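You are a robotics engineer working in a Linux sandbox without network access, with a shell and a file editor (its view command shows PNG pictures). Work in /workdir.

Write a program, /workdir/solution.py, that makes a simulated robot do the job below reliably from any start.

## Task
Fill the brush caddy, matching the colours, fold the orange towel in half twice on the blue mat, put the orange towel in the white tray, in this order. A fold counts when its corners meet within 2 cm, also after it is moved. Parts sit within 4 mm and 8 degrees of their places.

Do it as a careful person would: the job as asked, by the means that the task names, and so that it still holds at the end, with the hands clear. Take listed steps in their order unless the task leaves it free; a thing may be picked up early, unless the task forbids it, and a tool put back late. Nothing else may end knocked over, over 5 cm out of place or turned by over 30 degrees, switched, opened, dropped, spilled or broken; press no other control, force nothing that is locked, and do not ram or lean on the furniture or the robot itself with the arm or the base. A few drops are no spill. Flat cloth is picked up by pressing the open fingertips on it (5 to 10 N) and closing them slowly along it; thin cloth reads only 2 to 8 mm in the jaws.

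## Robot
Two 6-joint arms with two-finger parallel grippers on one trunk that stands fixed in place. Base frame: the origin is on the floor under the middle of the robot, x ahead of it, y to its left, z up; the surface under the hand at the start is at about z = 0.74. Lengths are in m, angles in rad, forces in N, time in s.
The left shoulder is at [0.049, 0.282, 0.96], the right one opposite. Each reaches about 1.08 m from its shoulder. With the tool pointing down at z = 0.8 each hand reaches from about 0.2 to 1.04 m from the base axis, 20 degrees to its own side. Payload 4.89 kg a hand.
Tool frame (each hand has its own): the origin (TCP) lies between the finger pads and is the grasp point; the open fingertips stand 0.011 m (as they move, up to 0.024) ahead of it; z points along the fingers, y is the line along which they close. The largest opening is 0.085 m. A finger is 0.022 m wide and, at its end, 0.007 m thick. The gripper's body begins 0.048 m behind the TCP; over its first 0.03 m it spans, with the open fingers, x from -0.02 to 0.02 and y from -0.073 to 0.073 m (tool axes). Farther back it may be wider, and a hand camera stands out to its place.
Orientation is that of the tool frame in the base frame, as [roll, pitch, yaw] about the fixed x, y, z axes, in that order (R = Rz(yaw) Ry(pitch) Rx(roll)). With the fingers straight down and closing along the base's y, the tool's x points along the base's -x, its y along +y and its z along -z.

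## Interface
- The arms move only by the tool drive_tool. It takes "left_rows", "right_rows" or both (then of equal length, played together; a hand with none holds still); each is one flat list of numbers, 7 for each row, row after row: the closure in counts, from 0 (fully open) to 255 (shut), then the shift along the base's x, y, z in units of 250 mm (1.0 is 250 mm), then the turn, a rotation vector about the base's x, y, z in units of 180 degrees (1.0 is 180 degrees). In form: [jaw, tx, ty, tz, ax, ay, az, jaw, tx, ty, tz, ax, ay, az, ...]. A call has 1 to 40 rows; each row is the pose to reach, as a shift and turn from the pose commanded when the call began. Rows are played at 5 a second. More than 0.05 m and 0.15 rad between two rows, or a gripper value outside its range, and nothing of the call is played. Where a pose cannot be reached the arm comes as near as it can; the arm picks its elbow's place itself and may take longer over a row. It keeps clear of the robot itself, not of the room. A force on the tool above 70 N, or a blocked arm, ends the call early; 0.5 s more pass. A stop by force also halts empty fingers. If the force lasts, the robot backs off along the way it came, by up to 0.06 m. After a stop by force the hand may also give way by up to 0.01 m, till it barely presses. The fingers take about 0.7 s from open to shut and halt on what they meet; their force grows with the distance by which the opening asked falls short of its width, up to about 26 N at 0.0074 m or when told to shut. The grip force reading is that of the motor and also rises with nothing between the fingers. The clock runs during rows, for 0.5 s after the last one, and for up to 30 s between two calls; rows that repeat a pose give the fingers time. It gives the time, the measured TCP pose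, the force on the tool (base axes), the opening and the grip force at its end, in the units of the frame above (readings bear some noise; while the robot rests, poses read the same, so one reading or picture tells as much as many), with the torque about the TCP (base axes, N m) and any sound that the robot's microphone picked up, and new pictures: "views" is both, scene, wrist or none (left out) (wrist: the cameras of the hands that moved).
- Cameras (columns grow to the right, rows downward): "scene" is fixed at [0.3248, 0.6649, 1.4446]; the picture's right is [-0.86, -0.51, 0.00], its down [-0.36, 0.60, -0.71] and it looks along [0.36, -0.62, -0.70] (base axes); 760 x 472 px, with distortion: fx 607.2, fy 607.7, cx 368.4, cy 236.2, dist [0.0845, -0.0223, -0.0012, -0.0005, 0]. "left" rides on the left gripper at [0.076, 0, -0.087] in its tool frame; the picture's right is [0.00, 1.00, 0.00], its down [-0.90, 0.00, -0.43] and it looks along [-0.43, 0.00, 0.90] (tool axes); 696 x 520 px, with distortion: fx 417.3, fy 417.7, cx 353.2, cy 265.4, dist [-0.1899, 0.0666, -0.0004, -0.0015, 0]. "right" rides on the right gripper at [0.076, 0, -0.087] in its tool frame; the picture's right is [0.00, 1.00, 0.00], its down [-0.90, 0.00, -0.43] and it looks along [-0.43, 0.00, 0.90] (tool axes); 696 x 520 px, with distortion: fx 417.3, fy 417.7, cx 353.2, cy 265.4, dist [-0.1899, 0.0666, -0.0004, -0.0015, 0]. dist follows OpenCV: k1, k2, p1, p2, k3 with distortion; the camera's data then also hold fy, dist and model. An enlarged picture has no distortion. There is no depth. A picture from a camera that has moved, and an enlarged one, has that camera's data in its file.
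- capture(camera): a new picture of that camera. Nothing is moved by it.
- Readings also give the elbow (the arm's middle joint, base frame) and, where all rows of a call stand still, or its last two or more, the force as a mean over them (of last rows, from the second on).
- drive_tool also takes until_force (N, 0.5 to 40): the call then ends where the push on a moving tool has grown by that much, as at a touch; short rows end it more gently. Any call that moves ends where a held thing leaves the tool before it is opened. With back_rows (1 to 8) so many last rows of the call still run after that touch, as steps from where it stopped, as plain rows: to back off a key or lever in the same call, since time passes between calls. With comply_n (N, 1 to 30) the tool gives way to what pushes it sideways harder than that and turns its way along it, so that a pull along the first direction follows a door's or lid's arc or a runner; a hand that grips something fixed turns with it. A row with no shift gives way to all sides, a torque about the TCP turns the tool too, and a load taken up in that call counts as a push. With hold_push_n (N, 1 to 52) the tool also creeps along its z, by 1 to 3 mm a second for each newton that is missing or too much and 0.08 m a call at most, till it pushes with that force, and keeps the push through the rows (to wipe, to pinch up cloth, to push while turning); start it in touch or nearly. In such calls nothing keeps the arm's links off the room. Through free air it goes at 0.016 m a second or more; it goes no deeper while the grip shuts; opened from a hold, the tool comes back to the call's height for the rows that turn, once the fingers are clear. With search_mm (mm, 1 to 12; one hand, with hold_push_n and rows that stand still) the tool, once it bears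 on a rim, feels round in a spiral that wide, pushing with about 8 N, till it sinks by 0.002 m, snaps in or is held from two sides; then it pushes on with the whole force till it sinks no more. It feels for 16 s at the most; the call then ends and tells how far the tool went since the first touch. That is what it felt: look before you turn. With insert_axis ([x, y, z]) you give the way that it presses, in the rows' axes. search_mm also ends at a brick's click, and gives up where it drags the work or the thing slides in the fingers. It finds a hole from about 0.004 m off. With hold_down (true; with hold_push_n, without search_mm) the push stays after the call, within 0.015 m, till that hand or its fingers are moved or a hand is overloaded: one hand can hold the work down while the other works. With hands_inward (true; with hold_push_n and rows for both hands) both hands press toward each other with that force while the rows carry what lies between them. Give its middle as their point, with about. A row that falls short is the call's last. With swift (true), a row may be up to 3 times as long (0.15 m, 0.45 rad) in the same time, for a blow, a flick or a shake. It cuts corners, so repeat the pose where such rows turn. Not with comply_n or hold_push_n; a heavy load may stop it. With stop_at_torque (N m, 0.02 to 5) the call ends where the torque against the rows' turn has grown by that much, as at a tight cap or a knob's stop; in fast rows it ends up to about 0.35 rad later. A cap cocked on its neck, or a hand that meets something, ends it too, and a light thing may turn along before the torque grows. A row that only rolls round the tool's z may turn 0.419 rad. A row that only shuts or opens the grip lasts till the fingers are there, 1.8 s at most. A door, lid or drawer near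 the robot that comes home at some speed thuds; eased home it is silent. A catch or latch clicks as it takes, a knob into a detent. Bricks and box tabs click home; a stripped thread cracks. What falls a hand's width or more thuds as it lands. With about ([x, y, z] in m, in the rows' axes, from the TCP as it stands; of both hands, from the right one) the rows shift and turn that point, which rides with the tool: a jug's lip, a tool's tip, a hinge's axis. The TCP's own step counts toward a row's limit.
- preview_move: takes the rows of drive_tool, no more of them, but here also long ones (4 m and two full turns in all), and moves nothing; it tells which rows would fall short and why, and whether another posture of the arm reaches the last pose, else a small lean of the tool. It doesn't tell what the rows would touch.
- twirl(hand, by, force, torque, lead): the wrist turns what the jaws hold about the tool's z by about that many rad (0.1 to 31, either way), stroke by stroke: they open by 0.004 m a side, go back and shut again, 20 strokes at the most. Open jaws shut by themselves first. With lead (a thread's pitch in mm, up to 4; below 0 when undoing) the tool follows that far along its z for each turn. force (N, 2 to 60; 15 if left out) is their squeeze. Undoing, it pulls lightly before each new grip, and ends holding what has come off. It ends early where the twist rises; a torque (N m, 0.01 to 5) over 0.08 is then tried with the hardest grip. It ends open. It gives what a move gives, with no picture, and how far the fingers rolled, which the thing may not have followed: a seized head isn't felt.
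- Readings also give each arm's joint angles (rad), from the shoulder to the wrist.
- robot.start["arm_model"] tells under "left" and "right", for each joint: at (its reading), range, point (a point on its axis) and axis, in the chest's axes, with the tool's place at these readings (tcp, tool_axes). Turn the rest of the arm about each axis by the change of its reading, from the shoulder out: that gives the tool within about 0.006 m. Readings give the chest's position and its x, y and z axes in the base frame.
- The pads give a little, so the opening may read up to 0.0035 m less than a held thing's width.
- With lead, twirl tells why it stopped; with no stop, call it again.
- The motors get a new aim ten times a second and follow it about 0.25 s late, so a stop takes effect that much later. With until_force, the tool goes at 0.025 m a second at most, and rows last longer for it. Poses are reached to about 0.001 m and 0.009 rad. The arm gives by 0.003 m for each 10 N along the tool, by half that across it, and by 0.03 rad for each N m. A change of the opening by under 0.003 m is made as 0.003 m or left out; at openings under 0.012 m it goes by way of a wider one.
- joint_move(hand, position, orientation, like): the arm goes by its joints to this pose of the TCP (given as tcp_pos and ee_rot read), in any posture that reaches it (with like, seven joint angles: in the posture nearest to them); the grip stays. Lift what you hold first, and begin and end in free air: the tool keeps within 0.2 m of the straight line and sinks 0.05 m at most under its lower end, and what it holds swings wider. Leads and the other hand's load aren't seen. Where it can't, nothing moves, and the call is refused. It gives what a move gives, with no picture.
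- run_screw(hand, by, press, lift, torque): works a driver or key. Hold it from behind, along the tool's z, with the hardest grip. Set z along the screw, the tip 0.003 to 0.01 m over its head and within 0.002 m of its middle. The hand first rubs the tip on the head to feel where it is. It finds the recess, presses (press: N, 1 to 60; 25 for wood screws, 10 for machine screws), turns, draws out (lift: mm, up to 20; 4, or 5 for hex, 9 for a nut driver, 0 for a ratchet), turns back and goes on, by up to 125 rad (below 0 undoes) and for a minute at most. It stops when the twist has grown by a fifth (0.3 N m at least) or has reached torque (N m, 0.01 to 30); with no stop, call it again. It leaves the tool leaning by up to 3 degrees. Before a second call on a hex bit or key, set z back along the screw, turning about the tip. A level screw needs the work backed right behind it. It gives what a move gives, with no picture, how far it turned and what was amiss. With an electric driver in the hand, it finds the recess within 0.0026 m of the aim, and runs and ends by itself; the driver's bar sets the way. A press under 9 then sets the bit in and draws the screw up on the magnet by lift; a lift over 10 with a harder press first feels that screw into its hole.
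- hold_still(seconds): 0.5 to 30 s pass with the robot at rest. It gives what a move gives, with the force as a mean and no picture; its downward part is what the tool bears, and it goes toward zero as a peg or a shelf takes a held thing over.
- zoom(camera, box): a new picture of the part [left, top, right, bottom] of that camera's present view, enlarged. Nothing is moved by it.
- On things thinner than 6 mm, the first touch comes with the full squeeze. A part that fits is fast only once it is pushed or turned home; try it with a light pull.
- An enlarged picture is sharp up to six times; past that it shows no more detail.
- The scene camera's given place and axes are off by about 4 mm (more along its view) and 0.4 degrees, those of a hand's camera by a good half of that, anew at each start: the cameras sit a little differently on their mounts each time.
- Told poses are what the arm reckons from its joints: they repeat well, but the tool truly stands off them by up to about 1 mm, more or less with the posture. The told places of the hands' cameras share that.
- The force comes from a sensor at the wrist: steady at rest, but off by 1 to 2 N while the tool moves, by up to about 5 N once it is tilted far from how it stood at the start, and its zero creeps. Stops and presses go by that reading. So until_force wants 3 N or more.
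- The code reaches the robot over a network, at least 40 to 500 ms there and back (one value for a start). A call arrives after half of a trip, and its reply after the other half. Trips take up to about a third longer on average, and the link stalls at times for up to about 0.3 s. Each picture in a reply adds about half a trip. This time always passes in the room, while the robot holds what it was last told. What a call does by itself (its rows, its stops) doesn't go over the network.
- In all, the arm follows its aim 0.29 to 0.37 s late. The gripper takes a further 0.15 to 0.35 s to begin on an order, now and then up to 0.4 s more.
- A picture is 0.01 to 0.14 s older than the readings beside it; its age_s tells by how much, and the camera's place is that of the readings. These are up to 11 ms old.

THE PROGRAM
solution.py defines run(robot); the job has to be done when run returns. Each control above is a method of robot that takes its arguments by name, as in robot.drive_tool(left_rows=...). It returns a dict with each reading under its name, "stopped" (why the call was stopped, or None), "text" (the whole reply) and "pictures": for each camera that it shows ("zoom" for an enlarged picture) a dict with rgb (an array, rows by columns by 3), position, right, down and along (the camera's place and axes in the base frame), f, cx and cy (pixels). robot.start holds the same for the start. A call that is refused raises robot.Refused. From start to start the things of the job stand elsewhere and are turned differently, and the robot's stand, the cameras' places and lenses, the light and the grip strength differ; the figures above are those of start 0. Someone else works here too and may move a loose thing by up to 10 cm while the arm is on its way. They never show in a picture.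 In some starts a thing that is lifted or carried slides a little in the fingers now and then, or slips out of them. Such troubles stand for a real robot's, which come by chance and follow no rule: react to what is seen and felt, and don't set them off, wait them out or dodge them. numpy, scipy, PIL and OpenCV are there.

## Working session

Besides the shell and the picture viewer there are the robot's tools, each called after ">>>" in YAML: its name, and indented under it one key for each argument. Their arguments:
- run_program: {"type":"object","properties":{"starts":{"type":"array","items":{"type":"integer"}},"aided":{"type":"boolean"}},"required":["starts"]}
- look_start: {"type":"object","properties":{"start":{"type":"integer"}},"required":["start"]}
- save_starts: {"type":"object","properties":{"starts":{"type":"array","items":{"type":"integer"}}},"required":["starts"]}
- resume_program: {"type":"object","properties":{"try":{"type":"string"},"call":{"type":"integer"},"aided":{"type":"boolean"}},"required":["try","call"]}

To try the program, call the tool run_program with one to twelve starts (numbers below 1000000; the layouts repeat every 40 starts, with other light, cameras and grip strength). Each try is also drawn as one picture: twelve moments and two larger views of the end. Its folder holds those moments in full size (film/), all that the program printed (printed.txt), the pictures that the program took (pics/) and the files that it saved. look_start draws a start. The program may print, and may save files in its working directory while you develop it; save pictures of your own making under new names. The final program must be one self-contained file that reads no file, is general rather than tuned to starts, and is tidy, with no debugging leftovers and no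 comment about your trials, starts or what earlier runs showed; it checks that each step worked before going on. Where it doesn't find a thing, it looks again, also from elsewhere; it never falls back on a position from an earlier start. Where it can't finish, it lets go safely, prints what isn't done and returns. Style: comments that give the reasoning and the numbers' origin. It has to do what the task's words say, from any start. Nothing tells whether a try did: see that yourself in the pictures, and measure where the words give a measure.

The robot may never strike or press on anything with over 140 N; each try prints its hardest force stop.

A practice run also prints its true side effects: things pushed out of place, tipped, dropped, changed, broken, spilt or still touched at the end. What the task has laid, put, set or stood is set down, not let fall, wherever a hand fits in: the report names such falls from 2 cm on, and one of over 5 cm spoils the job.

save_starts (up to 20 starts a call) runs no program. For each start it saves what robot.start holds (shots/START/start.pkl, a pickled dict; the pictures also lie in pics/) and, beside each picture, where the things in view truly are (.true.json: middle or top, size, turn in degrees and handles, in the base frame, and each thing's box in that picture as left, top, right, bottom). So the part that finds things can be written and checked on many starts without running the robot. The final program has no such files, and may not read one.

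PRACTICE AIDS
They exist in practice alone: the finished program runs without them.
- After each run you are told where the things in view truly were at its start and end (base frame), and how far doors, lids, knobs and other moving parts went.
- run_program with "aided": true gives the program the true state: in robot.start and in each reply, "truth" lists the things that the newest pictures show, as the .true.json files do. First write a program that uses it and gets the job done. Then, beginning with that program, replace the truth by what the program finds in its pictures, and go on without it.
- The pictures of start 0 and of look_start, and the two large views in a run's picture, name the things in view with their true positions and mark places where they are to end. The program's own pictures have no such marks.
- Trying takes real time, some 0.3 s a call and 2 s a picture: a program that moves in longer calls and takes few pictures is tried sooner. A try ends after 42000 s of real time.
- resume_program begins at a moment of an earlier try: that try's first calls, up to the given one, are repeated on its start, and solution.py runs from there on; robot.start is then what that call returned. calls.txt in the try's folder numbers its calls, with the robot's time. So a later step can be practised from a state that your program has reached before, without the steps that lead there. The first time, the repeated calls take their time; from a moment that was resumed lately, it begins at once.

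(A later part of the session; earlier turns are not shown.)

```bash
cd /workdir && cat src/c_caddyvision.py src/d_caddy.py
```

```text
# ---------------------------------------------------------------- seeing the caddy and its parts

# The caddy, measured in pictures from above: a wooden block with two rows of three holes.
# Each hole has a coloured ring 6 mm wide. Listed: place along and across, and radius.
CADDY_HALF = np.array([0.085, 0.0575])
CADDY_TOP = TABLE + 0.036
HOLES = np.array([(-0.056, -0.028, 0.0132), (0.0, -0.028, 0.0132), (0.056, -0.028, 0.0132),
                  (-0.056, 0.028, 0.0183), (0.0, 0.028, 0.0132), (0.056, 0.028, 0.0183)])
RING = 0.006
FILLED_TOP = TABLE + 0.108      # the cap of a bottle that stands in it


class Caddy:
    """Where the caddy stands, and which hole has which colour."""

    def __init__(self, xy, yaw, colours=None):
        self.xy, self.yaw, self.colours = np.array(xy), float(yaw), colours

    def place(self, local):
        along = heading(self.yaw)
        local = np.asarray(local)
        return self.xy + local[..., :1] * along + local[..., 1:2] * left_of(along)

    def hole(self, colour):
        return self.place(HOLES[self.colours.index(colour), :2])

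    def gap(self, xy):
        """How far outside the block these places lie (below 0: inside)."""
        along = heading(self.yaw)
        local = np.stack([(xy - self.xy) @ along, (xy - self.xy) @ left_of(along)], -1)
        over = np.abs(local) - CADDY_HALF
        return np.linalg.norm(np.maximum(over, 0), axis=-1) + np.minimum(over.max(-1), 0)

    def clearance(self, points):
        """The least level gap between these points and the block with all its holes filled."""
        low, high = (points[points[:, 2] < top + 0.005, :2] for top in (CADDY_TOP, FILLED_TOP))
        to_parts = distance(high[:, None], self.place(HOLES[:, :2])) - HOLES[:, 2]
        return min(self.gap(low).min(initial=0.1), to_parts.min(initial=0.1))

    def hull(self, top=FILLED_TOP):
        corners = self.place(CADDY_HALF * np.array([(1, 1), (1, -1), (-1, 1), (-1, -1)]))
        return at_height(corners[:, None], [TABLE, top]).reshape(-1, 3)

    def circles(self, widen):
        """Points and outward normals of a circle round each hole, `widen` off its edge."""
        out = heading(np.linspace(0, 2 * np.pi, 36, endpoint=False))
        xy = self.place(HOLES[:, :2])[:, None] + (HOLES[:, 2, None, None] + widen) * out
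        return at_height(xy, CADDY_TOP), at_height(np.broadcast_to(out, xy.shape), 0)

    def outline(self):
        """Points and normals of all edges of the top."""
        points, normals = np.concatenate([self.circles(0), self.circles(RING)], 1).reshape(2, -1, 3)
        sides = heading(np.arange(4) * np.pi / 2)[:, None]
        border = (sides + np.linspace(-0.95, 0.95, 30)[:, None] * left_of(sides)) * CADDY_HALF
        out = np.repeat(self.place(sides) - self.xy, 30, 1)
        return (np.concatenate([points, at_height(self.place(border), CADDY_TOP).reshape(-1, 3)]),
                np.concatenate([normals, at_height(out, 0).reshape(-1, 3)]))


def caddy_template(yaw, step):
    """What the top should show, turned by `yaw`: weights for wood and for coloured rings."""
    xy = Grid(np.zeros(2), 0.11, step).xy
    local = np.stack([xy @ heading(yaw), xy @ left_of(heading(yaw))], -1)
    off_hole = np.min([distance(local, hole) - hole[2] for hole in HOLES], 0)
    off_block = (np.abs(local) - CADDY_HALF).max(-1)
    rings = (off_hole > 0) & (off_hole < RING)
    face = (off_hole > RING) & (off_block < 0)
    round_it = (off_block > 0) & (off_block < 0.008)
    return face - 1.0 * rings - 0.5 * round_it, rings - 0.5 * face


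def fit_caddy(view, caddy):
    """Set the edges of rings and block on the picture's edges. Gives the caddy and how well
    the part of it that shows fits, from 0 to 1; a true fit gives 0.5 to 0.6."""
    def score(place):
        return view.edge(*Caddy(place[:2], place[2]).outline()).sum()

    place, total = climb(score, [*caddy.xy, caddy.yaw], [0.001, 0.001, 0.015], 4)
    caddy = Caddy(place[:2], place[2], caddy.colours)
    fit = total / max(view.sample(view.free, caddy.outline()[0]).sum(), 60)
    if caddy.colours:
        # The holes repeat, so a caddy moved by just one hole would fit but for its colours.
        rings = [(view.sample(view.colour(colour) * view.free, ring), view.sample(view.free, ring))
                 for colour, ring in zip(caddy.colours, caddy.circles(RING / 2)[0])
                 if colour != "black"]
        right, shown = np.sum(rings, (0, 2))
        fit *= ramp((right + 3) / (shown + 3), 0.3, 0.6)
    return caddy, fit


def find_caddy(view, near, reach):
    """The caddy within `reach` of `near` and how well it fits, from 0 to 1."""
    grid = Grid(near, reach + 0.11, 0.002)
    top = at_height(grid.xy, CADDY_TOP)
    paints = np.max([view.colour(part.colour) for part in PARTS if part.colour != "black"], 0)
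    wood = view.sample(view.colour("wood") * ramp(view.sat, 0.68, 0.56) * view.free, top)
    paint = view.sample(paints * view.free, top)
    trials = []
    for yaw in np.radians(np.arange(0, 360, 4)):
        for_wood, for_paint = caddy_template(yaw, grid.step)
        xy, score = grid.best(grid.match(wood, for_wood) + grid.match(paint, for_paint))
        trials.append((score, *xy, yaw))
    score, x, y, yaw = max(trials)
    # The block looks nearly the same turned half round; only the rings' sizes tell.
    both = [fit_caddy(view, Caddy((x, y), yaw + turn)) for turn in (0, np.pi)]
    return max(both, key=lambda found: found[1])[0], score


def read_ring_colours(view, caddy):
    """The colour of each hole, or None if some ring doesn't show its colour."""
    rings = caddy.circles(RING / 2)[0]
    match = np.zeros((len(HOLES), len(PARTS)))
    for k, part in enumerate(PARTS):
        # The black ring shines grey under a lamp, so it is told by having no colour.
        has = ramp(view.sat, 0.4, 0.25) if part.colour == "black" else view.colour(part.colour)
        fits = np.abs(HOLES[:, 2] - part.radius) < 0.003
        match[:, k] = view.sample(has * view.free, rings).mean(1) * fits
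    holes, parts = optimize.linear_sum_assignment(-match)
    return [PARTS[k].colour for k in parts] if match[holes, parts].min() > 0.25 else None


class Part:
    """A brush or bottle: a coloured cylinder, with bristles or a cap from `body` up to `height`."""

    def __init__(self, colour, kind):
        self.colour, self.name = colour, f"{colour} {kind}"
        # Measured in side views. A bottle's lowest 10 mm are clear, so its colour begins higher.
        # It is gripped high on the body, so that the fingers stay over its neighbours in the caddy.
        sizes = {"brush": (0.012, 0.0, 0.07, 0.088, 0.055),
                 "bottle": (0.0173, 0.01, 0.072, 0.1, 0.06)}
        self.radius, self.clear, self.body, self.height, self.grip = sizes[kind]

    def hull(self, foot, axis=UP):
        """Points round both ends."""
        across = unit(np.cross(axis, [0.6, 0.7, 0.4]))
        turn = heading(np.linspace(0, 2 * np.pi, 12, endpoint=False))
        rim = (self.radius + 0.001) * turn @ [across, np.cross(axis, across)]
        return np.concatenate([foot + rim, foot + self.height * axis + rim])


PARTS = [Part(colour, "brush") for colour in ("red", "green", "yellow", "black")]
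PARTS += [Part(colour, "bottle") for colour in ("teal", "purple")]
TOP_RADIUS = 0.0112     # of the bristles and of the cap alike


def sight_lines(view, foot, axis):
    """Directions square to a cylinder's axis: away from the camera and sideways; and the slant."""
    ray = unit(foot + 0.035 * axis - view.origin)
    across = ray - axis * np.sum(ray * axis, -1, keepdims=True)
    return unit(across), np.cross(axis, unit(across)), np.linalg.norm(across, axis=-1)


def part_score(view, has, part, foot, axis=UP, lowest=0.0):
    """How well the part's colour fits the picture with its foot at these places, and how much
    of it shows there. What is nearer its foot than `lowest` is hidden."""
    away, side, slant = sight_lines(view, foot, axis)
    r = part.radius
    along = np.linspace(max(part.clear, lowest) + 0.006, part.body - 0.006, 4)

    def ribs(offsets, along=along):
        return np.stack([foot + offset + t * axis for offset in offsets for t in along], -2)

    body = ribs([r * (np.sin(a) * side - np.cos(a) * away) for a in (-0.8, 0, 0.8)])
    free = view.sample(view.free, body)
    score = (view.sample(has, body) * free).sum(-1) / np.maximum(free.sum(-1), 1)
    not_there = [(0.8, ribs([(r + 0.005) * side, -(r + 0.005) * side]))]
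    if not lowest:
        not_there.append((0.3, ribs([-(r + 0.002) * away], [-0.004, -0.01])))
    if part.colour != "black":      # bristles may be black
        not_there.append((0.3, ribs([0 * away], [part.height])))
    for weight, points in not_there:
        score -= weight * view.sample(has, points).mean(-1)
    # Seen along its axis, a part shows next to nothing of its side.
    return score, free.mean(-1) * ramp(slant, 0.03, 0.25)


def joint_score(views, maps, part, foot, axis=UP, lowest=0.0):
    """The part's score over several pictures, each counting as far as it shows the part."""
    scores, shown = np.swapaxes([part_score(view, has, part, foot, axis, lowest)
                                 for view, has in zip(views, maps)], 0, 1)
    return (scores * shown).sum(0) / (shown.sum(0) + 0.2)


def colour_maps(views, part):
    return [view.colour(part.colour) * view.free for view in views]


def find_part(views, part, grid, caddy, axes=(UP,)):
    """The most likely foot of the part, its axis (one of `axes`), and the score. It stands or
    lies on the table, or else lies on top of the caddy."""
    maps, trials = colour_maps(views, part), []
    on_caddy = caddy.gap(grid.xy) < part.radius - 0.004
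    for axis in axes:
        height = np.where(on_caddy, CADDY_TOP, TABLE) + part.radius * (1 - axis[2])
        feet = at_height(grid.xy - part.body / 2 * axis[:2], height)    # the grid is of middles
        # On the caddy the part's own ring alone scores about 0.2.
        scores = joint_score(views, maps, part, feet, axis) - on_caddy * (1 if axis[2] else 0.2)
        trials.append((feet.reshape(-1, 3)[scores.argmax()], axis, scores.max()))
    return max(trials, key=lambda trial: trial[2])


LEVEL_AXES = at_height(heading(np.arange(16) * np.pi / 8), 0)


def outline_score(view, has, part, foot, axis=UP):
    """How well the part's two side lines lie on edges of the picture, with its colour inside."""
    out = sight_lines(view, foot, axis)[1] * np.array([1, -1])[:, None, None]
    along = np.linspace(part.clear + 0.004, part.body - 0.008, 14)[:, None]
    points = foot + along * axis + part.radius * out
    return (view.edge(points, out) * (0.3 + view.sample(has, points - 0.003 * out))).mean()


def fit_standing(views, part, foot):
    """The exact foot of a standing part; each picture fixes it across its line of sight."""
    maps = [view.colour(part.colour) for view in views]

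    def score(xy):
        return np.mean([outline_score(view, has, part, at_height(xy, TABLE))
                        for view, has in zip(views, maps)])

    trials = Grid(foot, 0.005, 0.001).xy.reshape(-1, 2)
    return at_height(climb(score, max(trials, key=score), [0.0005, 0.0005], 2)[0], TABLE)


def fit_lying(views, part, foot, axis):
    """The exact foot and axis of a lying part. Its top is the end that shows bristles or a cap."""
    maps = colour_maps(views, part)
    middle = foot + part.body / 2 * axis

    def laid(place):
        axis = at_height(heading(place[2]), 0)
        return at_height(place[:2], foot[2]) - part.body / 2 * axis, axis

    def score(place):
        lines = [outline_score(view, has, part, *laid(place)) for view, has in zip(views, maps)]
        return joint_score(views, maps, part, *laid(place)) + np.mean(lines)

    def busy_top(foot, axis):
        across = np.cross(UP, axis)
        along = np.linspace(part.body + 0.005, part.height - 0.003, 8)[:, None, None]
        aside = np.linspace(-TOP_RADIUS - 0.001, TOP_RADIUS + 0.001, 40)[:, None]
        points = foot + along * axis + aside * across
        return np.mean([view.edge(points, across).mean() for view in views])

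    both = [laid(climb(score, [*middle[:2], bearing(axis) + turn], [0.004, 0.004, 0.1])[0])
            for turn in (0, np.pi)]
    return max(both, key=lambda found: busy_top(*found))


MAT_HALF = 0.21     # the mat is square and lies square to the robot


def find_mat(views, near, reach):
    """The mat's middle: where blue and the towel's orange fill its square. And the score."""
    grid = Grid(near, reach + MAT_HALF + 0.04, 0.005)
    table = at_height(grid.xy, TABLE)
    seen = sum(view.sample((2 * np.maximum(view.colour("blue"), view.colour("orange")) - 1)
                           * view.free, table) for view in views)
    inside = np.abs(Grid(np.zeros(2), MAT_HALF + 0.04, grid.step).xy).max(-1) <= MAT_HALF
    return grid.best(grid.match(np.clip(seen, -1, 1), 2.0 * inside - 1))


# ---------------------------------------------------------------- filling the caddy

HOLE_FLOOR = TABLE + 0.008      # felt with a part
HOLE_DEPTH = CADDY_TOP - HOLE_FLOOR
PAD = 0.012     # the middle of the pads' hold lies this far ahead of the TCP
# A foot carried this high clears a seated bottle, also after sliding 25 mm in the fingers.
CARRY = HOLE_FLOOR + 0.1 + 0.027
NEAR = CADDY_TOP + 0.04     # from here down a foot goes by feel
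# A lying part is gripped with the tool pitched by this much toward its foot. A quarter turn
# later it stands, with the tool pitched about as much the other way.
LYING_PITCH = -0.85


class CaddyJob:
    """The left hand puts each part into the hole of its colour."""

    hand = "left"

    def __init__(self, rig, mat):
        self.rig, self.mat = rig, mat
        self.caddy = None
        self.loose = {}     # part -> foot and axis, for those not yet in their holes
        self.seated = set()
        self.tried = set()
        self.surveys = 0

    def run(self):
        for _ in range(12):
            try:
                self.survey()
                for part in sorted(self.loose, key=self.rank):
                    self.put_in(part)
            except Failed as trouble:
                print(f"{trouble}; looking again")
                self.let_go()
            if len(self.seated) == len(PARTS):
                return
        raise Failed("not in the caddy: "
                     + ", ".join(part.name for part in PARTS if part not in self.seated))

    def rank(self, part):
        """A part that lies on the caddy comes first, as it covers holes. Then those that stand, as
        they may be in the way of a fallen one; and the low brushes before the bottles, so that
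        the hand seldom works beside a bottle."""
        foot, axis = self.loose[part]
        return foot[2] < CADDY_TOP, axis[2] < 0.5, part in self.tried, PARTS.index(part)

    # ------------------------------------------------------------ looking

    def above(self, xy, z, yaw=0.0, lean=(0.0, 0.0)):
< truncated lines 313-362 >
...fway between the scores of an empty hole and of a filled one.
        colour, least = ("dark", 0.4) if part.colour == "black" else (part.colour, 0.25)
        maps = [view.colour(colour) * view.free for view in views]
        return joint_score(views, maps, part, self.seat(part), lowest=HOLE_DEPTH) > least

    def known(self, but=None):
        """Each part whose place is known, with its foot and axis."""
        places = {**self.loose, **{part: (self.seat(part), UP) for part in self.seated}}
        return [(part, *place) for part, place in places.items() if part is not but]

    def hide_known(self, views, but=None, block=False):
        for view in views:
            if block:
                view.hide(self.caddy.hull(CADDY_TOP))
            for part, foot, axis in self.known(but):
                view.hide(part.hull(foot, axis), 1)

    def locate(self, part, yaw):
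        """Find a loose part exactly, from two sides, ending over it at about this yaw."""
        foot, axis = self.loose[part]
        middle = foot + part.body / 2 * axis
        aside = -1.2 if yaw > bearing(self.rig.outward(self.hand, middle)) else 1.2
        # From right above, the black handle mirrors the table and looks grey.
        back = 0.035 * (part.colour == "black")
        stands = [self.above(middle[:2] - back * heading(turn), CARRY + 0.025, turn)
                  for turn in (yaw + aside, yaw)]
        views = [self.rig.look(self.hand, stand, opening=self.wide(part)) for stand in stands]
        grid = Grid(middle, 0.04, 0.0025)
        foot, axis, score = max((find_part(views, part, grid, self.caddy, axes)
                                 for axes in ([UP], LEVEL_AXES)), key=lambda trial: trial[2])
        if axis[2]:
            foot = fit_standing(views, part, foot)
        else:
            foot, axis = fit_lying(views, part, foot, axis)
        # Someone may have moved it between the two pictures, so the last must show it by itself.
        last, shown = part_score(views[-1], views[-1].colour(part.colour), part, foot, axis)
        if score < 0.3 or (shown > 0.5 and last < 0.15):
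            raise Failed(f"the {part.name} is not where it was seen before")
        self.loose[part] = foot, axis
        return foot, axis

    def follow_caddy(self, view):
        """Fit the caddy anew, as it may have been moved. Gives how far it was off."""
        caddy, fit = fit_caddy(view, self.caddy)
        if fit < 0.35:
            caddy, _ = find_caddy(view, self.caddy.xy, 0.12)
            caddy, fit = fit_caddy(view, Caddy(caddy.xy, caddy.yaw, self.caddy.colours))
        if fit < 0.35:
            raise Failed("the caddy is not where it was")
        off = distance(caddy.place(HOLES[:, :2]), self.caddy.place(HOLES[:, :2])).max()
        self.caddy = caddy
        return off

    # ------------------------------------------------------------ planning

    @staticmethod
    def wide(part):
        return 2 * part.radius + 0.02

    @staticmethod
    def holding(point, yaw, pitch):
        """The pads' hold at this point. The jaws' line is level, so a part that is taken upright
        is upright again wherever the tool has the same pitch about that line."""
        return Pose(point, yaw, pitch * heading(yaw), PAD)

    def lifted(self, pose, z):
        """The same hold at height z, leaning more if the reach needs it."""
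        return self.rig.reaching(self.hand, at_height(pose.point(PAD), z), pose.yaw, pose.lean, PAD)

    def room(self, pose, points, part):
        """The least gap between the hand, coming straight down to this pose, and other things."""
        points = pose.pos + points @ pose.rot.T
        gaps = [0.02, *self.caddy.gap(points[points[:, 2] < CADDY_TOP + 0.002, :2])]
        for thing, foot, axis in self.known(but=part):
            if axis[2]:
                discs = [(foot, thing.radius, foot[2] + thing.body + 0.003),
                         (foot, TOP_RADIUS, foot[2] + thing.height)]
            else:
                discs = [(foot + along * axis, thing.radius, foot[2] + thing.radius)
                         for along in np.linspace(0.005, thing.height - 0.005, 5)]
            for centre, radius, top in discs:
                gaps.extend(distance(points[points[:, 2] < top + 0.002], centre) - radius - 0.001)
        return min(gaps)

    def within_reach(self, pose):
        """Can the hand be here and 7 cm higher, with its wrist well inside its range?"""
        outward = bearing(self.rig.outward(self.hand, pose.pos))
        return (self.rig.spare_reach(self.hand, pose.shifted(0.07 * UP)) > 0.008
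                and self.rig.spare_fold(self.hand, pose) > 0
                and abs(pose.yaw - outward) < 2.2)

    def best_hold(self, part, foot, pitch):
        """Of the holds on an upright part, the one with most room; and that room."""
        outward = bearing(self.rig.outward(self.hand, foot))
        points = hand_points(self.wide(part))
        trials = [(-1.0, -1.0, None)]
        for turn in np.arange(-1.6, 1.61, 0.1):
            pose = self.holding(foot + part.grip * UP, outward + turn, pitch)
            if self.within_reach(pose):
                room = self.room(pose, points, part)
                trials.append((room - 0.003 * abs(turn), room, pose))
        _, room, pose = max(trials, key=lambda trial: trial[0])
        return pose, room

    def plan(self, part):
        """How to hold a standing part: with the least pitch that reaches both it and its hole."""
        trials = []
        for pitch in sorted(0.05 * np.arange(-4, 11), key=abs):
            pose, room = self.best_hold(part, self.loose[part][0], pitch)
            room = min(room, self.best_hold(part, self.seat(part), pitch)[1], 0.004)
            trials.append((room - 0.004 * abs(pitch), pose, pitch))
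            if room == 0.004:
                break
        room, pose, pitch = max(trials, key=lambda trial: trial[0])
        if room < -0.008:
            raise Failed(f"the hand can't get at the {part.name} or its hole")
        return pose, pitch

    def righting(self, part, middle, yaw):
        """The two holds that stand up a part lying here toward `yaw`; None if there is no room."""
        taken = self.holding(at_height(middle, TABLE + part.radius + 0.004), yaw, LYING_PITCH)
        stood = self.holding(at_height(middle, TABLE + part.body / 2), yaw, LYING_PITCH + np.pi / 2)
        points = hand_points(self.wide(part))
        if all(self.within_reach(pose) and self.room(pose, points, part) > 0.012
               for pose in (taken, stood)):
            return taken, stood
        return None

    def free_spots(self, part, near):
        """Places on the table left of the mat that are well clear of all things, nearest first."""
        xy = Grid(self.mat + [0, 0.38], 0.18, 0.03).xy.reshape(-1, 2)
        clear = (self.caddy.gap(xy) > 0.07) & (distance(xy, self.rig.axis[self.hand]) < 0.75)
        for _, foot, _ in self.known(but=part):
            clear &= distance(xy, foot) > 0.09
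        return sorted(xy[clear], key=lambda spot: distance(spot, near))

    # ------------------------------------------------------------ moving

    def put_in(self, part):
        self.tried.add(part)
        foot, axis = self.loose[part]
        yaw = self.plan(part)[0].yaw if axis[2] else bearing(self.rig.outward(self.hand, foot))
        if not self.locate(part, yaw)[1][2]:
            self.stand_up(part)
            if not self.locate(part, self.plan(part)[0].yaw)[1][2]:
                raise Failed(f"the {part.name} fell over again")
        hold, pitch = self.plan(part)
        self.take(part, hold)
        try:
            self.insert(part, pitch)
        except Failed:
            if self.holds(part):
                self.put_aside(part, pitch)
            raise
        # It was felt to go down where the hole was seen; so it is in, if the caddy has stayed put.
        view = self.rig.look(self.hand, self.above(self.seat(part), CARRY + 0.04,
                                                   self.rig.pose(self.hand).yaw))
        view.hide(part.hull(self.seat(part)))
        self.hide_known([view])
        if self.follow_caddy(view) > 0.008:
            raise Failed(f"the caddy has moved while the {part.name} was put in")
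        self.seated.add(part)

    def holds(self, part):
        # The pads give by up to 3.5 mm, and a brush's collar is 2.5 mm wider than its handle.
        opening = self.rig.opening(self.hand)
        return not self.rig.asked[self.hand] and 0.018 < opening < 2 * part.radius + 0.006

    def check_held(self, part):
        if not self.holds(part):
            raise Failed(f"the {part.name} is not between the jaws")

    def take(self, part, hold, lift=CARRY):
        """Come down on the part by feel, grip it and lift its foot to `lift`."""
        rig, hand = self.rig, self.hand
        over = self.lifted(hold, CARRY + 0.01)
        rig.go(hand, over, hold.shifted(0.06 * UP), opening=self.wide(part), rest=1)
        if rig.go(hand, hold, speed=0.025, until_force=6):
            raise Failed(f"the fingers met something on the way down to the {part.name}")
        rig.go(hand, opening=0.0, rest=1)
        self.check_held(part)
        del self.loose[part]
        rig.go(hand, hold.shifted(0.06 * UP), self.lifted(hold, lift + part.grip), speed=0.15)
        self.check_held(part)

    def lower(self, hold, above=0.035, speed=0.02):
        """Bring the hold down by feel till the part stands on something. Gives how far above
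        `hold` that was; a part that has slid in the fingers stands early."""
        rig, hand = self.rig, self.hand
        rig.go(hand, hold.shifted(above * UP), speed=0.15, rest=1)
        rig.go(hand, hold.shifted(-0.006 * UP), speed=speed, until_force=5)
        return rig.pose(hand).pos[2] - hold.pos[2]

    def insert(self, part, pitch):
        rig, hand = self.rig, self.hand
        # Look from the carrying height, then from just over the hole, till the caddy stays put.
        height = CARRY
        for _ in range(6):
            hold, _ = self.best_hold(part, self.seat(part), pitch)
            if hold is None:
                raise Failed(f"the hole for the {part.name} is out of reach")
            view = rig.look(hand, self.lifted(hold, height + part.grip))
            self.check_held(part)
            held = view.tool.point(PAD)
            view.hide(np.concatenate([part.hull(held - (part.grip + slid) * UP)
                                      for slid in (0, 0.02)]), 3)
            self.hide_known([view])
            if self.follow_caddy(view) > 0.008:
                rig.go(hand, self.lifted(view.tool, CARRY + part.grip))
                height = CARRY
            elif height == CARRY:
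                height = NEAR
            else:
                break
        else:
            raise Failed("the caddy keeps moving")
        hold = self.holding(self.seat(part) + part.grip * UP, hold.yaw, pitch)
        short = self.lower(hold, NEAR - HOLE_FLOOR - 0.005, speed=0.015)
        self.check_held(part)
        if short > HOLE_DEPTH - 0.006:      # on the rim: the hole has little over 1 mm of play
            rig.go(hand, least=2, hold_push_n=9, search_mm=5, insert_axis=[0, 0, -1])
            short = rig.pose(hand).pos[2] - hold.pos[2]
        if short > HOLE_DEPTH - 0.003:
            raise Failed(f"the {part.name} doesn't go into its hole")
        self.let_go()

    def put_aside(self, part, pitch):
        """Stand the held part on a free spot of the table."""
        here = self.rig.pose(self.hand)
        self.rig.go(self.hand, self.lifted(here, CARRY + part.grip), speed=0.15)
        for spot in self.free_spots(part, here.pos):
            hold, room = self.best_hold(part, at_height(spot, TABLE), pitch)
            if room > 0.01:
                self.rig.go(self.hand, self.lifted(hold, CARRY + part.grip))
                self.lower(hold, above=0.06)
                return

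    def stand_up(self, part):
        """Stand a fallen part on its foot, after laying it elsewhere if it has no room here."""
        rig, hand = self.rig, self.hand
        for _ in range(3):
            foot, axis = self.loose[part]
            middle = foot + part.body / 2 * axis
            outward = bearing(rig.outward(hand, middle))
            holds = self.righting(part, middle, wrap(bearing(axis), outward))
            if holds:
                break
            self.lay_elsewhere(part, middle, wrap(bearing(axis), outward), outward)
            if self.locate(part, rig.pose(hand).yaw)[1][2]:
                return
        else:
            raise Failed(f"there is no room to stand the {part.name} up")
        taken, stood = holds
        self.take(part, taken, lift=TABLE + 0.03)
        rig.go(hand, stood.shifted(0.05 * UP), turn=0.5)
        self.check_held(part)
        self.lower(stood, above=0.025, speed=0.012)
        self.loose[part] = at_height(middle, TABLE), UP
        self.let_go()

    def lay_elsewhere(self, part, middle, toward, outward):
        """Take a lying part from above and lay it crosswise on a free spot."""
        rig, hand = self.rig, self.hand
        yaw = outward + wrap(2 * (toward - outward)) / 2     # either end may be ahead
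        points = hand_points(self.wide(part))
        # With the fingertips 3 mm over what it lies on, the pads reach below the part's middle.
        middle = middle + (0.016 - part.radius) * UP
        holds = [self.holding(middle + along * at_height(heading(toward), 0), yaw, pitch)
                 for pitch in (0, 0.2, -0.2, 0.4, -0.4) for along in (0, 0.015, -0.015, 0.028)]
        hold = max(holds, key=lambda pose: min(self.room(pose, points, part), 0.005)
                   - (not self.within_reach(pose)))
        for spot, side in itertools.product(self.free_spots(part, middle), (1, -1)):
            ahead = bearing(rig.outward(hand, spot))
            to_yaw = yaw + wrap(ahead + side * np.pi / 2 - toward)
            if abs(to_yaw - ahead) < 1.7 and self.righting(part, spot, ahead + side * np.pi / 2):
                break
        else:
            raise Failed(f"there is no free spot for the {part.name}")
        self.take(part, hold)
        laid = self.holding(at_height(spot, TABLE + 0.016), to_yaw, hold.lean @ heading(yaw))
        rig.go(hand, self.lifted(laid, CARRY + part.grip))
        self.check_held(part)
        self.lower(laid, above=0.025, speed=0.012)
        axis = at_height(heading(ahead + side * np.pi / 2), 0)
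        self.loose[part] = at_height(spot, TABLE + part.radius) - part.body / 2 * axis, axis
        self.let_go()

    def let_go(self):
        """Open by a little and rise straight up, clear of all parts."""
        rig, hand = self.rig, self.hand
        if not rig.asked[hand]:
            rig.go(hand, opening=rig.opening(hand) + 0.016, rest=1)
        pose = rig.pose(hand)
        if pose.point(PAD)[2] < CARRY:
            rig.go(hand, pose.shifted(0.04 * UP), self.lifted(pose, CARRY + 0.02), speed=0.15)
```

```bash
cd /workdir && sed -n 45,105p src/d_caddy.py; cat src/e_towelvision.py src/g_run.py
```

```text
        foot, axis = self.loose[part]
        return foot[2] < CADDY_TOP, axis[2] < 0.5, part in self.tried, PARTS.index(part)

    # ------------------------------------------------------------ looking

    def above(self, xy, z, yaw=0.0, lean=(0.0, 0.0)):
        return self.rig.reaching(self.hand, at_height(xy, z), yaw, lean)

    def survey(self):
        """Find the caddy and the parts, left of the mat, from three places high up."""
        # Each new survey stands a little elsewhere, to see what was hidden from the last.
        middle = self.mat + [0, 0.33] + 0.06 * heading(2.4 * self.surveys) * min(self.surveys, 1)
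        self.surveys += 1
        stands = [((-0.15, -0.2), 0.5, -0.1), ((-0.15, 0.22), -0.5, -0.1), ((0.04, 0), 0, -0.25)]
        views = [self.rig.look(self.hand, self.above(middle + off, 1.1, yaw, back * heading(yaw)),
                               opening=OPEN) for off, yaw, back in stands]
        self.inspect_caddy(max((find_caddy(view, middle, 0.33) for view in views),
                               key=lambda found: found[1])[0])
        self.loose = {}
        for part in self.tried - self.seated:       # it may have slipped into its hole
            if self.shows_in_hole(views, part):
                self.seated.add(part)
        # The area searched begins at the table's near edge, just before the mat's.
        area = self.mat + [0.1, 0.3], 0.345
        # Black comes last: shadows and bristles are dark too, so all that is known is left out.
        for part in sorted(set(PARTS) - self.seated, key=lambda part: part.colour == "black"):
            if part.colour == "black":
                self.hide_known(views, block=part not in self.tried)
            found = [find_part(views, part, Grid(*area, 0.004), self.caddy)]
            if part in self.tried or (found[0][2] < 0.5 and self.surveys > 1):
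                found.append(find_part(views, part, Grid(*area, 0.007), self.caddy, LEVEL_AXES))
            foot, axis, score = max(found, key=lambda trial: trial[2])
            if score > 0.25:
                self.loose[part] = foot, axis

    def inspect_caddy(self, rough):
        """Fit the caddy from close by and, the first time, read the colours of its rings."""
        colours = self.caddy and self.caddy.colours
        for yaw in (0.0, -0.8, 0.8):
            view = self.rig.look(self.hand, self.above(rough.xy, CARRY + 0.06, yaw))
            caddy, fit = fit_caddy(view, Caddy(rough.xy, rough.yaw, colours))
            if fit < 0.35:
                caddy, _ = find_caddy(view, rough.xy, 0.12)
                caddy, fit = fit_caddy(view, Caddy(caddy.xy, caddy.yaw, colours))
            caddy.colours = colours or read_ring_colours(view, caddy)
            if fit >= 0.35 and caddy.colours:
                self.caddy = caddy
                return
        raise Failed("the caddy and its coloured rings were not seen")

    def seat(self, part):
        return at_height(self.caddy.hole(part.colour), HOLE_FLOOR)

    def shows_in_hole(self, views, part):
        # In the caddy the black handle mirrors the wood, so only its darkness tells. The limits
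        # lie halfway between the scores of an empty hole and of a filled one.
        colour, least = ("dark", 0.4) if part.colour == "black" else (part.colour, 0.25)
        maps = [view.colour(colour) * view.free for view in views]
        return joint_score(views, maps, part, self.seat(part), lowest=HOLE_DEPTH) > least

    def known(self, but=None):
# ---------------------------------------------------------------- seeing the towel and the tray

SIDE = 0.31     # of the square towel, measured lying flat
PLY = 0.006     # one layer of it lies this high
HEM = 0.0063    # width of the darker, redder band round its edge


class Outline:
    """The towel's rim as seen from above at height z: points 1 mm apart, anticlockwise."""

    def __init__(self, view, centre, z=TABLE + 0.005, half=0.3):
        self.view, self.z = view, z
        grid = Grid(centre, half, 0.001)
        places = at_height(grid.xy, z)
        # Red over blue, in logarithms, is about 1.2 on the towel, 0 on grey and -0.8 on the mat.
        warm = view.sample((view.log[..., 0] - view.log[..., 2]) * view.free, places)
        mask = cv2.morphologyEx(np.uint8(warm > 0.45), cv2.MORPH_OPEN, np.ones((3, 3)))
        rims = cv2.findContours(mask, cv2.RETR_EXTERNAL, cv2.CHAIN_APPROX_NONE)[0]
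        rim = max(rims, key=cv2.contourArea, default=None)
        if rim is None or cv2.contourArea(rim) * grid.step ** 2 < 0.002:
            raise Failed("the towel is not in sight")
        self.area = cv2.contourArea(rim) * grid.step ** 2
        xy = ndimage.gaussian_filter1d(grid.xy[rim[:, 0, 1], rim[:, 0, 0]], 1, 0, mode="wrap")
        if np.sum(left_of(xy) * np.roll(xy, -1, 0)) < 0:
            xy = xy[::-1]
        way = np.cumsum(distance(xy, np.roll(xy, 1, 0)))
        self.xy = np.stack([np.interp(np.arange(way[0], way[-1], 0.001), way, part)
                            for part in xy.T], -1)
        # Where a finger or the picture's border cuts it, the rim is not the towel's own.
        around = self.xy[:, None] + 0.004 * heading(np.arange(6) * np.pi / 3)
        self.seen = view.sample(view.free, at_height(around, z)).min(1) > 0.5
        self.seen &= np.abs(self.xy - centre[:2]).max(1) < half - 0.003
        self.middle = (self.xy.min(0) + self.xy.max(0)) / 2
        depth = ndimage.distance_transform_edt(cv2.drawContours(0 * mask, [rim], 0, 1, -1))
        self.core = np.average(grid.xy, (0, 1), np.dstack([depth ** 2] * 2))    # well on the cloth

    def rim(self, start, way, above=0.0):
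        """Where this way leads from a place on the towel to its rim, if that lies `above` z."""
        ahead, aside = (self.xy - start) @ way, (self.xy - start) @ left_of(way)
        there = self.seen & (ahead > 0) & (np.abs(aside) < 0.015)
        if there.sum() < 10:
            raise Failed("the towel's rim doesn't show where it should")
        xy, camera = start + np.median(ahead[there]) * way, self.view.origin
        return xy + (camera[:2] - xy) * above / (camera[2] - self.z)

    def tone(self, xy):
        """A mix of the colours that drops by 0.3 to 0.5 from cloth to hem."""
        return self.view.sample(self.view.log, at_height(xy, self.z)) @ [-1, 2, 0]

    def top_edge(self, start, way):
        """How far it is this way to the edge of the top ply, which is told by its hem."""
        along = np.arange(0, 0.09, 0.0005)
        across = np.linspace(-0.004, 0.004, 5)[:, None] * left_of(way)
        tone = self.tone(start + along[:, None, None] * way + across).mean(1)
        drop = tone[:-6] - tone[6:]
        first = np.argmax(drop > 0.18)      # grain and shadows give 0.1 at most
        return along[first + np.argmax(drop[first:first + 8]) + 3] + HEM

    def corners(self, slack=0.6):
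        """The places where the rim turns by a right angle, give or take `slack`."""
        def on(steps):
            return np.roll(self.xy, -steps, 0)

        back, forth = unit(on(-15) - on(-4)), unit(on(15) - on(4))
        angle = np.arctan2(np.sum(left_of(forth) * back, 1), np.sum(forth * back, 1))
        sharp = np.sum((on(-8) + on(8) - 2 * self.xy) * unit(back + forth), 1)
        sharp *= np.abs(angle - np.pi / 2) < slack
        peaks = (sharp == ndimage.maximum_filter1d(sharp, 21, mode="wrap")) & (sharp > 0.004)
        whole = ndimage.minimum_filter1d(self.seen, 25, mode="wrap")
        return [Corner(self, index) for index in np.nonzero(peaks & whole)[0]]

    def straights(self):
        """Places 2 cm apart where the rim runs straight."""
        sag = distance(np.roll(self.xy, 20, 0) + np.roll(self.xy, -20, 0), 2 * self.xy)
        good = ndimage.minimum_filter1d(self.seen & (sag < 0.008), 11, mode="wrap")
        return [Straight(self, index) for index in range(0, len(good), 20) if good[index]]


class Straight:
    """A place on a straight part of the rim. It stands in for a corner that is tucked under."""

    score, lengths = 0.0, (0.04, 0.04)

    def __init__(self, outline, index):
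        self.index, self.xy = index, outline.xy[index]
        behind, ahead = outline.xy.take([index - 15, index + 15], 0, mode="wrap")
        self.legs = [turned(unit(ahead - behind), angle) for angle in (0.75 * np.pi, 0.25 * np.pi)]


class Corner:
    """A corner of an outline. Its legs lead along the rim: clockwise, then anticlockwise."""

    def __init__(self, outline, index):
        self.index, self.legs, self.lengths, points = index, [], [], []
        for way in (-1, 1):
            rim = outline.xy.take(index + way * np.arange(4, 80), 0, mode="wrap")
            count = 12
            for _ in range(3):      # a line through the rim, as far as the rim keeps to it
                middle = rim[:min(count, 36)].mean(0)
                leg = unit(rim[min(count, 36) // 2:min(count, 36)].mean(0) - middle)
                off = np.abs((rim - middle) @ left_of(leg)) > 0.002
                count = max(np.argmax(np.append(off, True)), 8)
            points.append(middle)
            self.legs.append(leg)
            self.lengths.append(0.001 * (count + 4))
        back, forth = self.legs
        square = max(left_of(forth) @ back, 0.3)
        self.xy = points[0] + back * ((points[1] - points[0]) @ left_of(forth)) / square
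        # A crease may look like a corner too. A true one is square and has a hem along both legs.
        self.hem = min(hem_step(outline, self.xy, leg, way * left_of(leg), length)
                       for leg, way, length in zip(self.legs, (-1, 1), self.lengths))
        self.score = (ramp(abs(back @ forth), 0.5, 0.25) * ramp(self.hem, 0.01, 0.12)
                      * ramp(max(self.lengths), 0.024, 0.036))


def hem_step(outline, corner, leg, inward, length):
    """How plainly a hem runs along this leg: about 0.2 if one does, 0.03 at most if not.

    The hem is darker and redder than the cloth and ends sharply some 6 mm in, whereas the
    shading of a fold fades gradually.
    """
    along = np.linspace(0.011, np.clip(length - 0.003, 0.014, 0.03), 8)[:, None, None]
    tone = outline.tone(corner + along * leg + 0.001 * np.arange(14)[:, None] * inward).mean(0)
    return max(tone[mm + 2] - tone[mm - 2] - abs(tone[mm + 6] - tone[mm + 2])
               - max(tone[mm - 2] - tone[mm - 4], 0) for mm in range(4, 8))


def corner_near(corners, xy, within):
    """The likeliest corner within this distance of where one is expected."""
    near = [corner for corner in corners if distance(corner.xy, xy) < within]
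    if not near:
        raise Failed("a corner of the towel is not where it should be")
    return max(near, key=lambda corner: corner.score - 0.5 * distance(corner.xy, xy) / within)


class Sheet:
    """The rectangle round an outline. `away` (about along `yaw`) and `right` lead along it."""

    def __init__(self, outline, yaw=0.0):
        centre, _, angle = cv2.minAreaRect(np.float32(1000 * outline.xy))
        self.outline, self.centre = outline, np.array(centre) / 1000
        self.away = heading(yaw + wrap(4 * (np.radians(angle) - yaw)) / 4)
        self.right = -left_of(self.away)
        self.depth, self.width = (np.ptp(outline.xy @ side) for side in (self.away, self.right))
        self.fill = outline.area / (self.depth * self.width)

    def place(self, from_near, from_left):
        return (self.centre + (from_near - self.depth / 2) * self.away
                + (from_left - self.width / 2) * self.right)

    def has_size(self, folds):
        """Is it a rectangle of the size that so many folds give?"""
        depth, width = [(SIDE, SIDE), (SIDE / 2, SIDE), (SIDE / 2, SIDE / 2)][folds]
        return (-0.02 < self.depth - depth < 0.03 and -0.02 < self.width - width < 0.03
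                and self.fill > 0.88)

    def is_plain(self):
        """Is its face free of hems, as a flap that is turned back would show them?"""
        places = self.place(np.arange(0.03, self.depth - 0.025, 0.001)[:, None, None],
                            np.arange(0.03, self.width - 0.035, 0.001)[:, None])
        slope = np.hypot(*np.gradient(ndimage.gaussian_filter(self.outline.tone(places), 0.7)))
        return np.percentile(slope, 99.5) < 0.11    # the grain gives 0.05 a mm, a hem 0.2

    def top_corner(self, side):
        """The top ply's near corner on this side (1: right, -1: left), and how far other plies
        stand out beyond it, to the near side and to this side."""
        outline, out = self.outline, side * self.right
        ways = [(-self.away, out), (out, -self.away)]
        top = self.place(0.015, self.width / 2) + (self.width / 2 - 0.015) * out

        def inside(way, beside):
            return top - 0.04 * way - 0.018 * beside

        for way, beside in 2 * ways:
            top = top + (outline.top_edge(inside(way, beside), way) - 0.04) * way
        if min(hem_step(outline, top, -way, -beside, 0.03) for way, beside in ways) < 0.06:
            raise Failed("a corner of the towel is tucked under")
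        return top, *((outline.rim(inside(way, beside), way, -PLY) - top) @ way
                      for way, beside in ways)


# The tray, measured in pictures from above: a square with a thin white rim.
TRAY_HALF = 0.1155      # to the middle of the rim
TRAY_RIM = TABLE + 0.03
TRAY_FLOOR = TABLE + 0.004


class Tray:
    """Where the tray stands."""

    def __init__(self, xy, yaw):
        self.xy, self.yaw = np.array(xy), float(yaw)

    def gap(self, xy):
        """How far outside the rim these places lie (below 0: inside)."""
        return np.abs(turned(xy - self.xy, -self.yaw)).max(-1) - TRAY_HALF

    def rim_score(self, view):
        """How much of the rim shows as a line that is brighter than both its sides (0 to 1)."""
        out = heading(self.yaw + np.arange(4) * np.pi / 2)[:, None]
        rim = self.xy + TRAY_HALF * (out + np.linspace(-0.85, 0.85, 30)[:, None] * left_of(out))
        points = at_height([rim, rim + 0.005 * out, rim - 0.005 * out], TRAY_RIM)
        on, outside, inside = view.sample(view.log, points).mean(-1)
        shown = view.sample(view.free * (view.sat < 0.3), points).min(0)
        ridge = ramp(on - np.maximum(outside, inside), 0, 0.15)
        return (ridge * shown).sum() / max(shown.sum(), 50)


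def find_tray(view, near, reach):
    """The tray within `reach` of `near` and how well its rim fits, from 0 to 1."""
    grid = Grid(near, reach + TRAY_HALF, 0.0015)
    places = at_height(grid.xy, TRAY_RIM)
    bright = view.sample(view.log.mean(2), places)
    shown = ndimage.minimum_filter(view.sample(view.free * (view.sat < 0.3), places), 7)
    ridge = np.max([bright - np.maximum(np.roll(bright, 3, axis), np.roll(bright, -3, axis))
                    for axis in (0, 1)], 0)
    trials, cells = [], Grid(np.zeros(2), 1.3 * TRAY_HALF, grid.step).xy
    for yaw in np.radians(np.arange(-30, 31, 2)):
        template = 1.0 * (np.abs(Tray((0, 0), yaw).gap(cells)) < 0.0025)
        xy, score = grid.best(grid.match(ramp(ridge, 0, 0.15) * shown, template))
        trials.append((score, *xy, yaw))
    place, score = climb(lambda place: Tray(place[:2], place[2]).rim_score(view),
                         max(trials)[1:], [0.002, 0.002, 0.02], 3)
    return Tray(place[:2], place[2]), score


# ---------------------------------------------------------------- the whole job

def look_for_mat(rig):
    """The mat's middle. Everything else is looked for from there."""
    mat, _ = find_mat([rig.view(hand) for hand in HANDS], np.array([0.62, -0.2]), 0.35)
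    for off in ((-0.12, -0.22), (-0.15, -0.1), (-0.05, -0.2), (-0.2, -0.2)):
        pose, before = rig.reaching("right", at_height(mat + off, 1.1), 0.0, (-0.1, -0.1)), mat
        mat, score = find_mat([rig.look("right", pose, opening=OPEN)], mat, 0.15)
        if score > 0.3 and distance(mat, before) < 0.1:
            return mat
    raise Failed("the blue mat is not in sight")


def run(robot):
    rig = Rig(robot)
    to_do = ["fill the caddy", "fold the towel twice and put it in the tray"]
    try:
        mat = look_for_mat(rig)
        # A shelf hangs over the table 25 cm beyond the mat's middle and a wall stands 50 cm to
        # its right. The wrist and forearm reach up to 9 and 15 cm beyond the wrist's middle.
        rig.far_limit, rig.right_limit = mat[0] + 0.16, mat[1] - 0.3
        filling = CaddyJob(rig, mat)
        filling.run()
        del to_do[0]
        TowelJob(rig, mat, filling.caddy).run()
    except Failed as trouble:
        print(f"Gave up: {trouble}. Not done: {'; '.join(to_do)}.")
    else:
        print("Done: the caddy is filled and the folded towel lies in the tray.")
```

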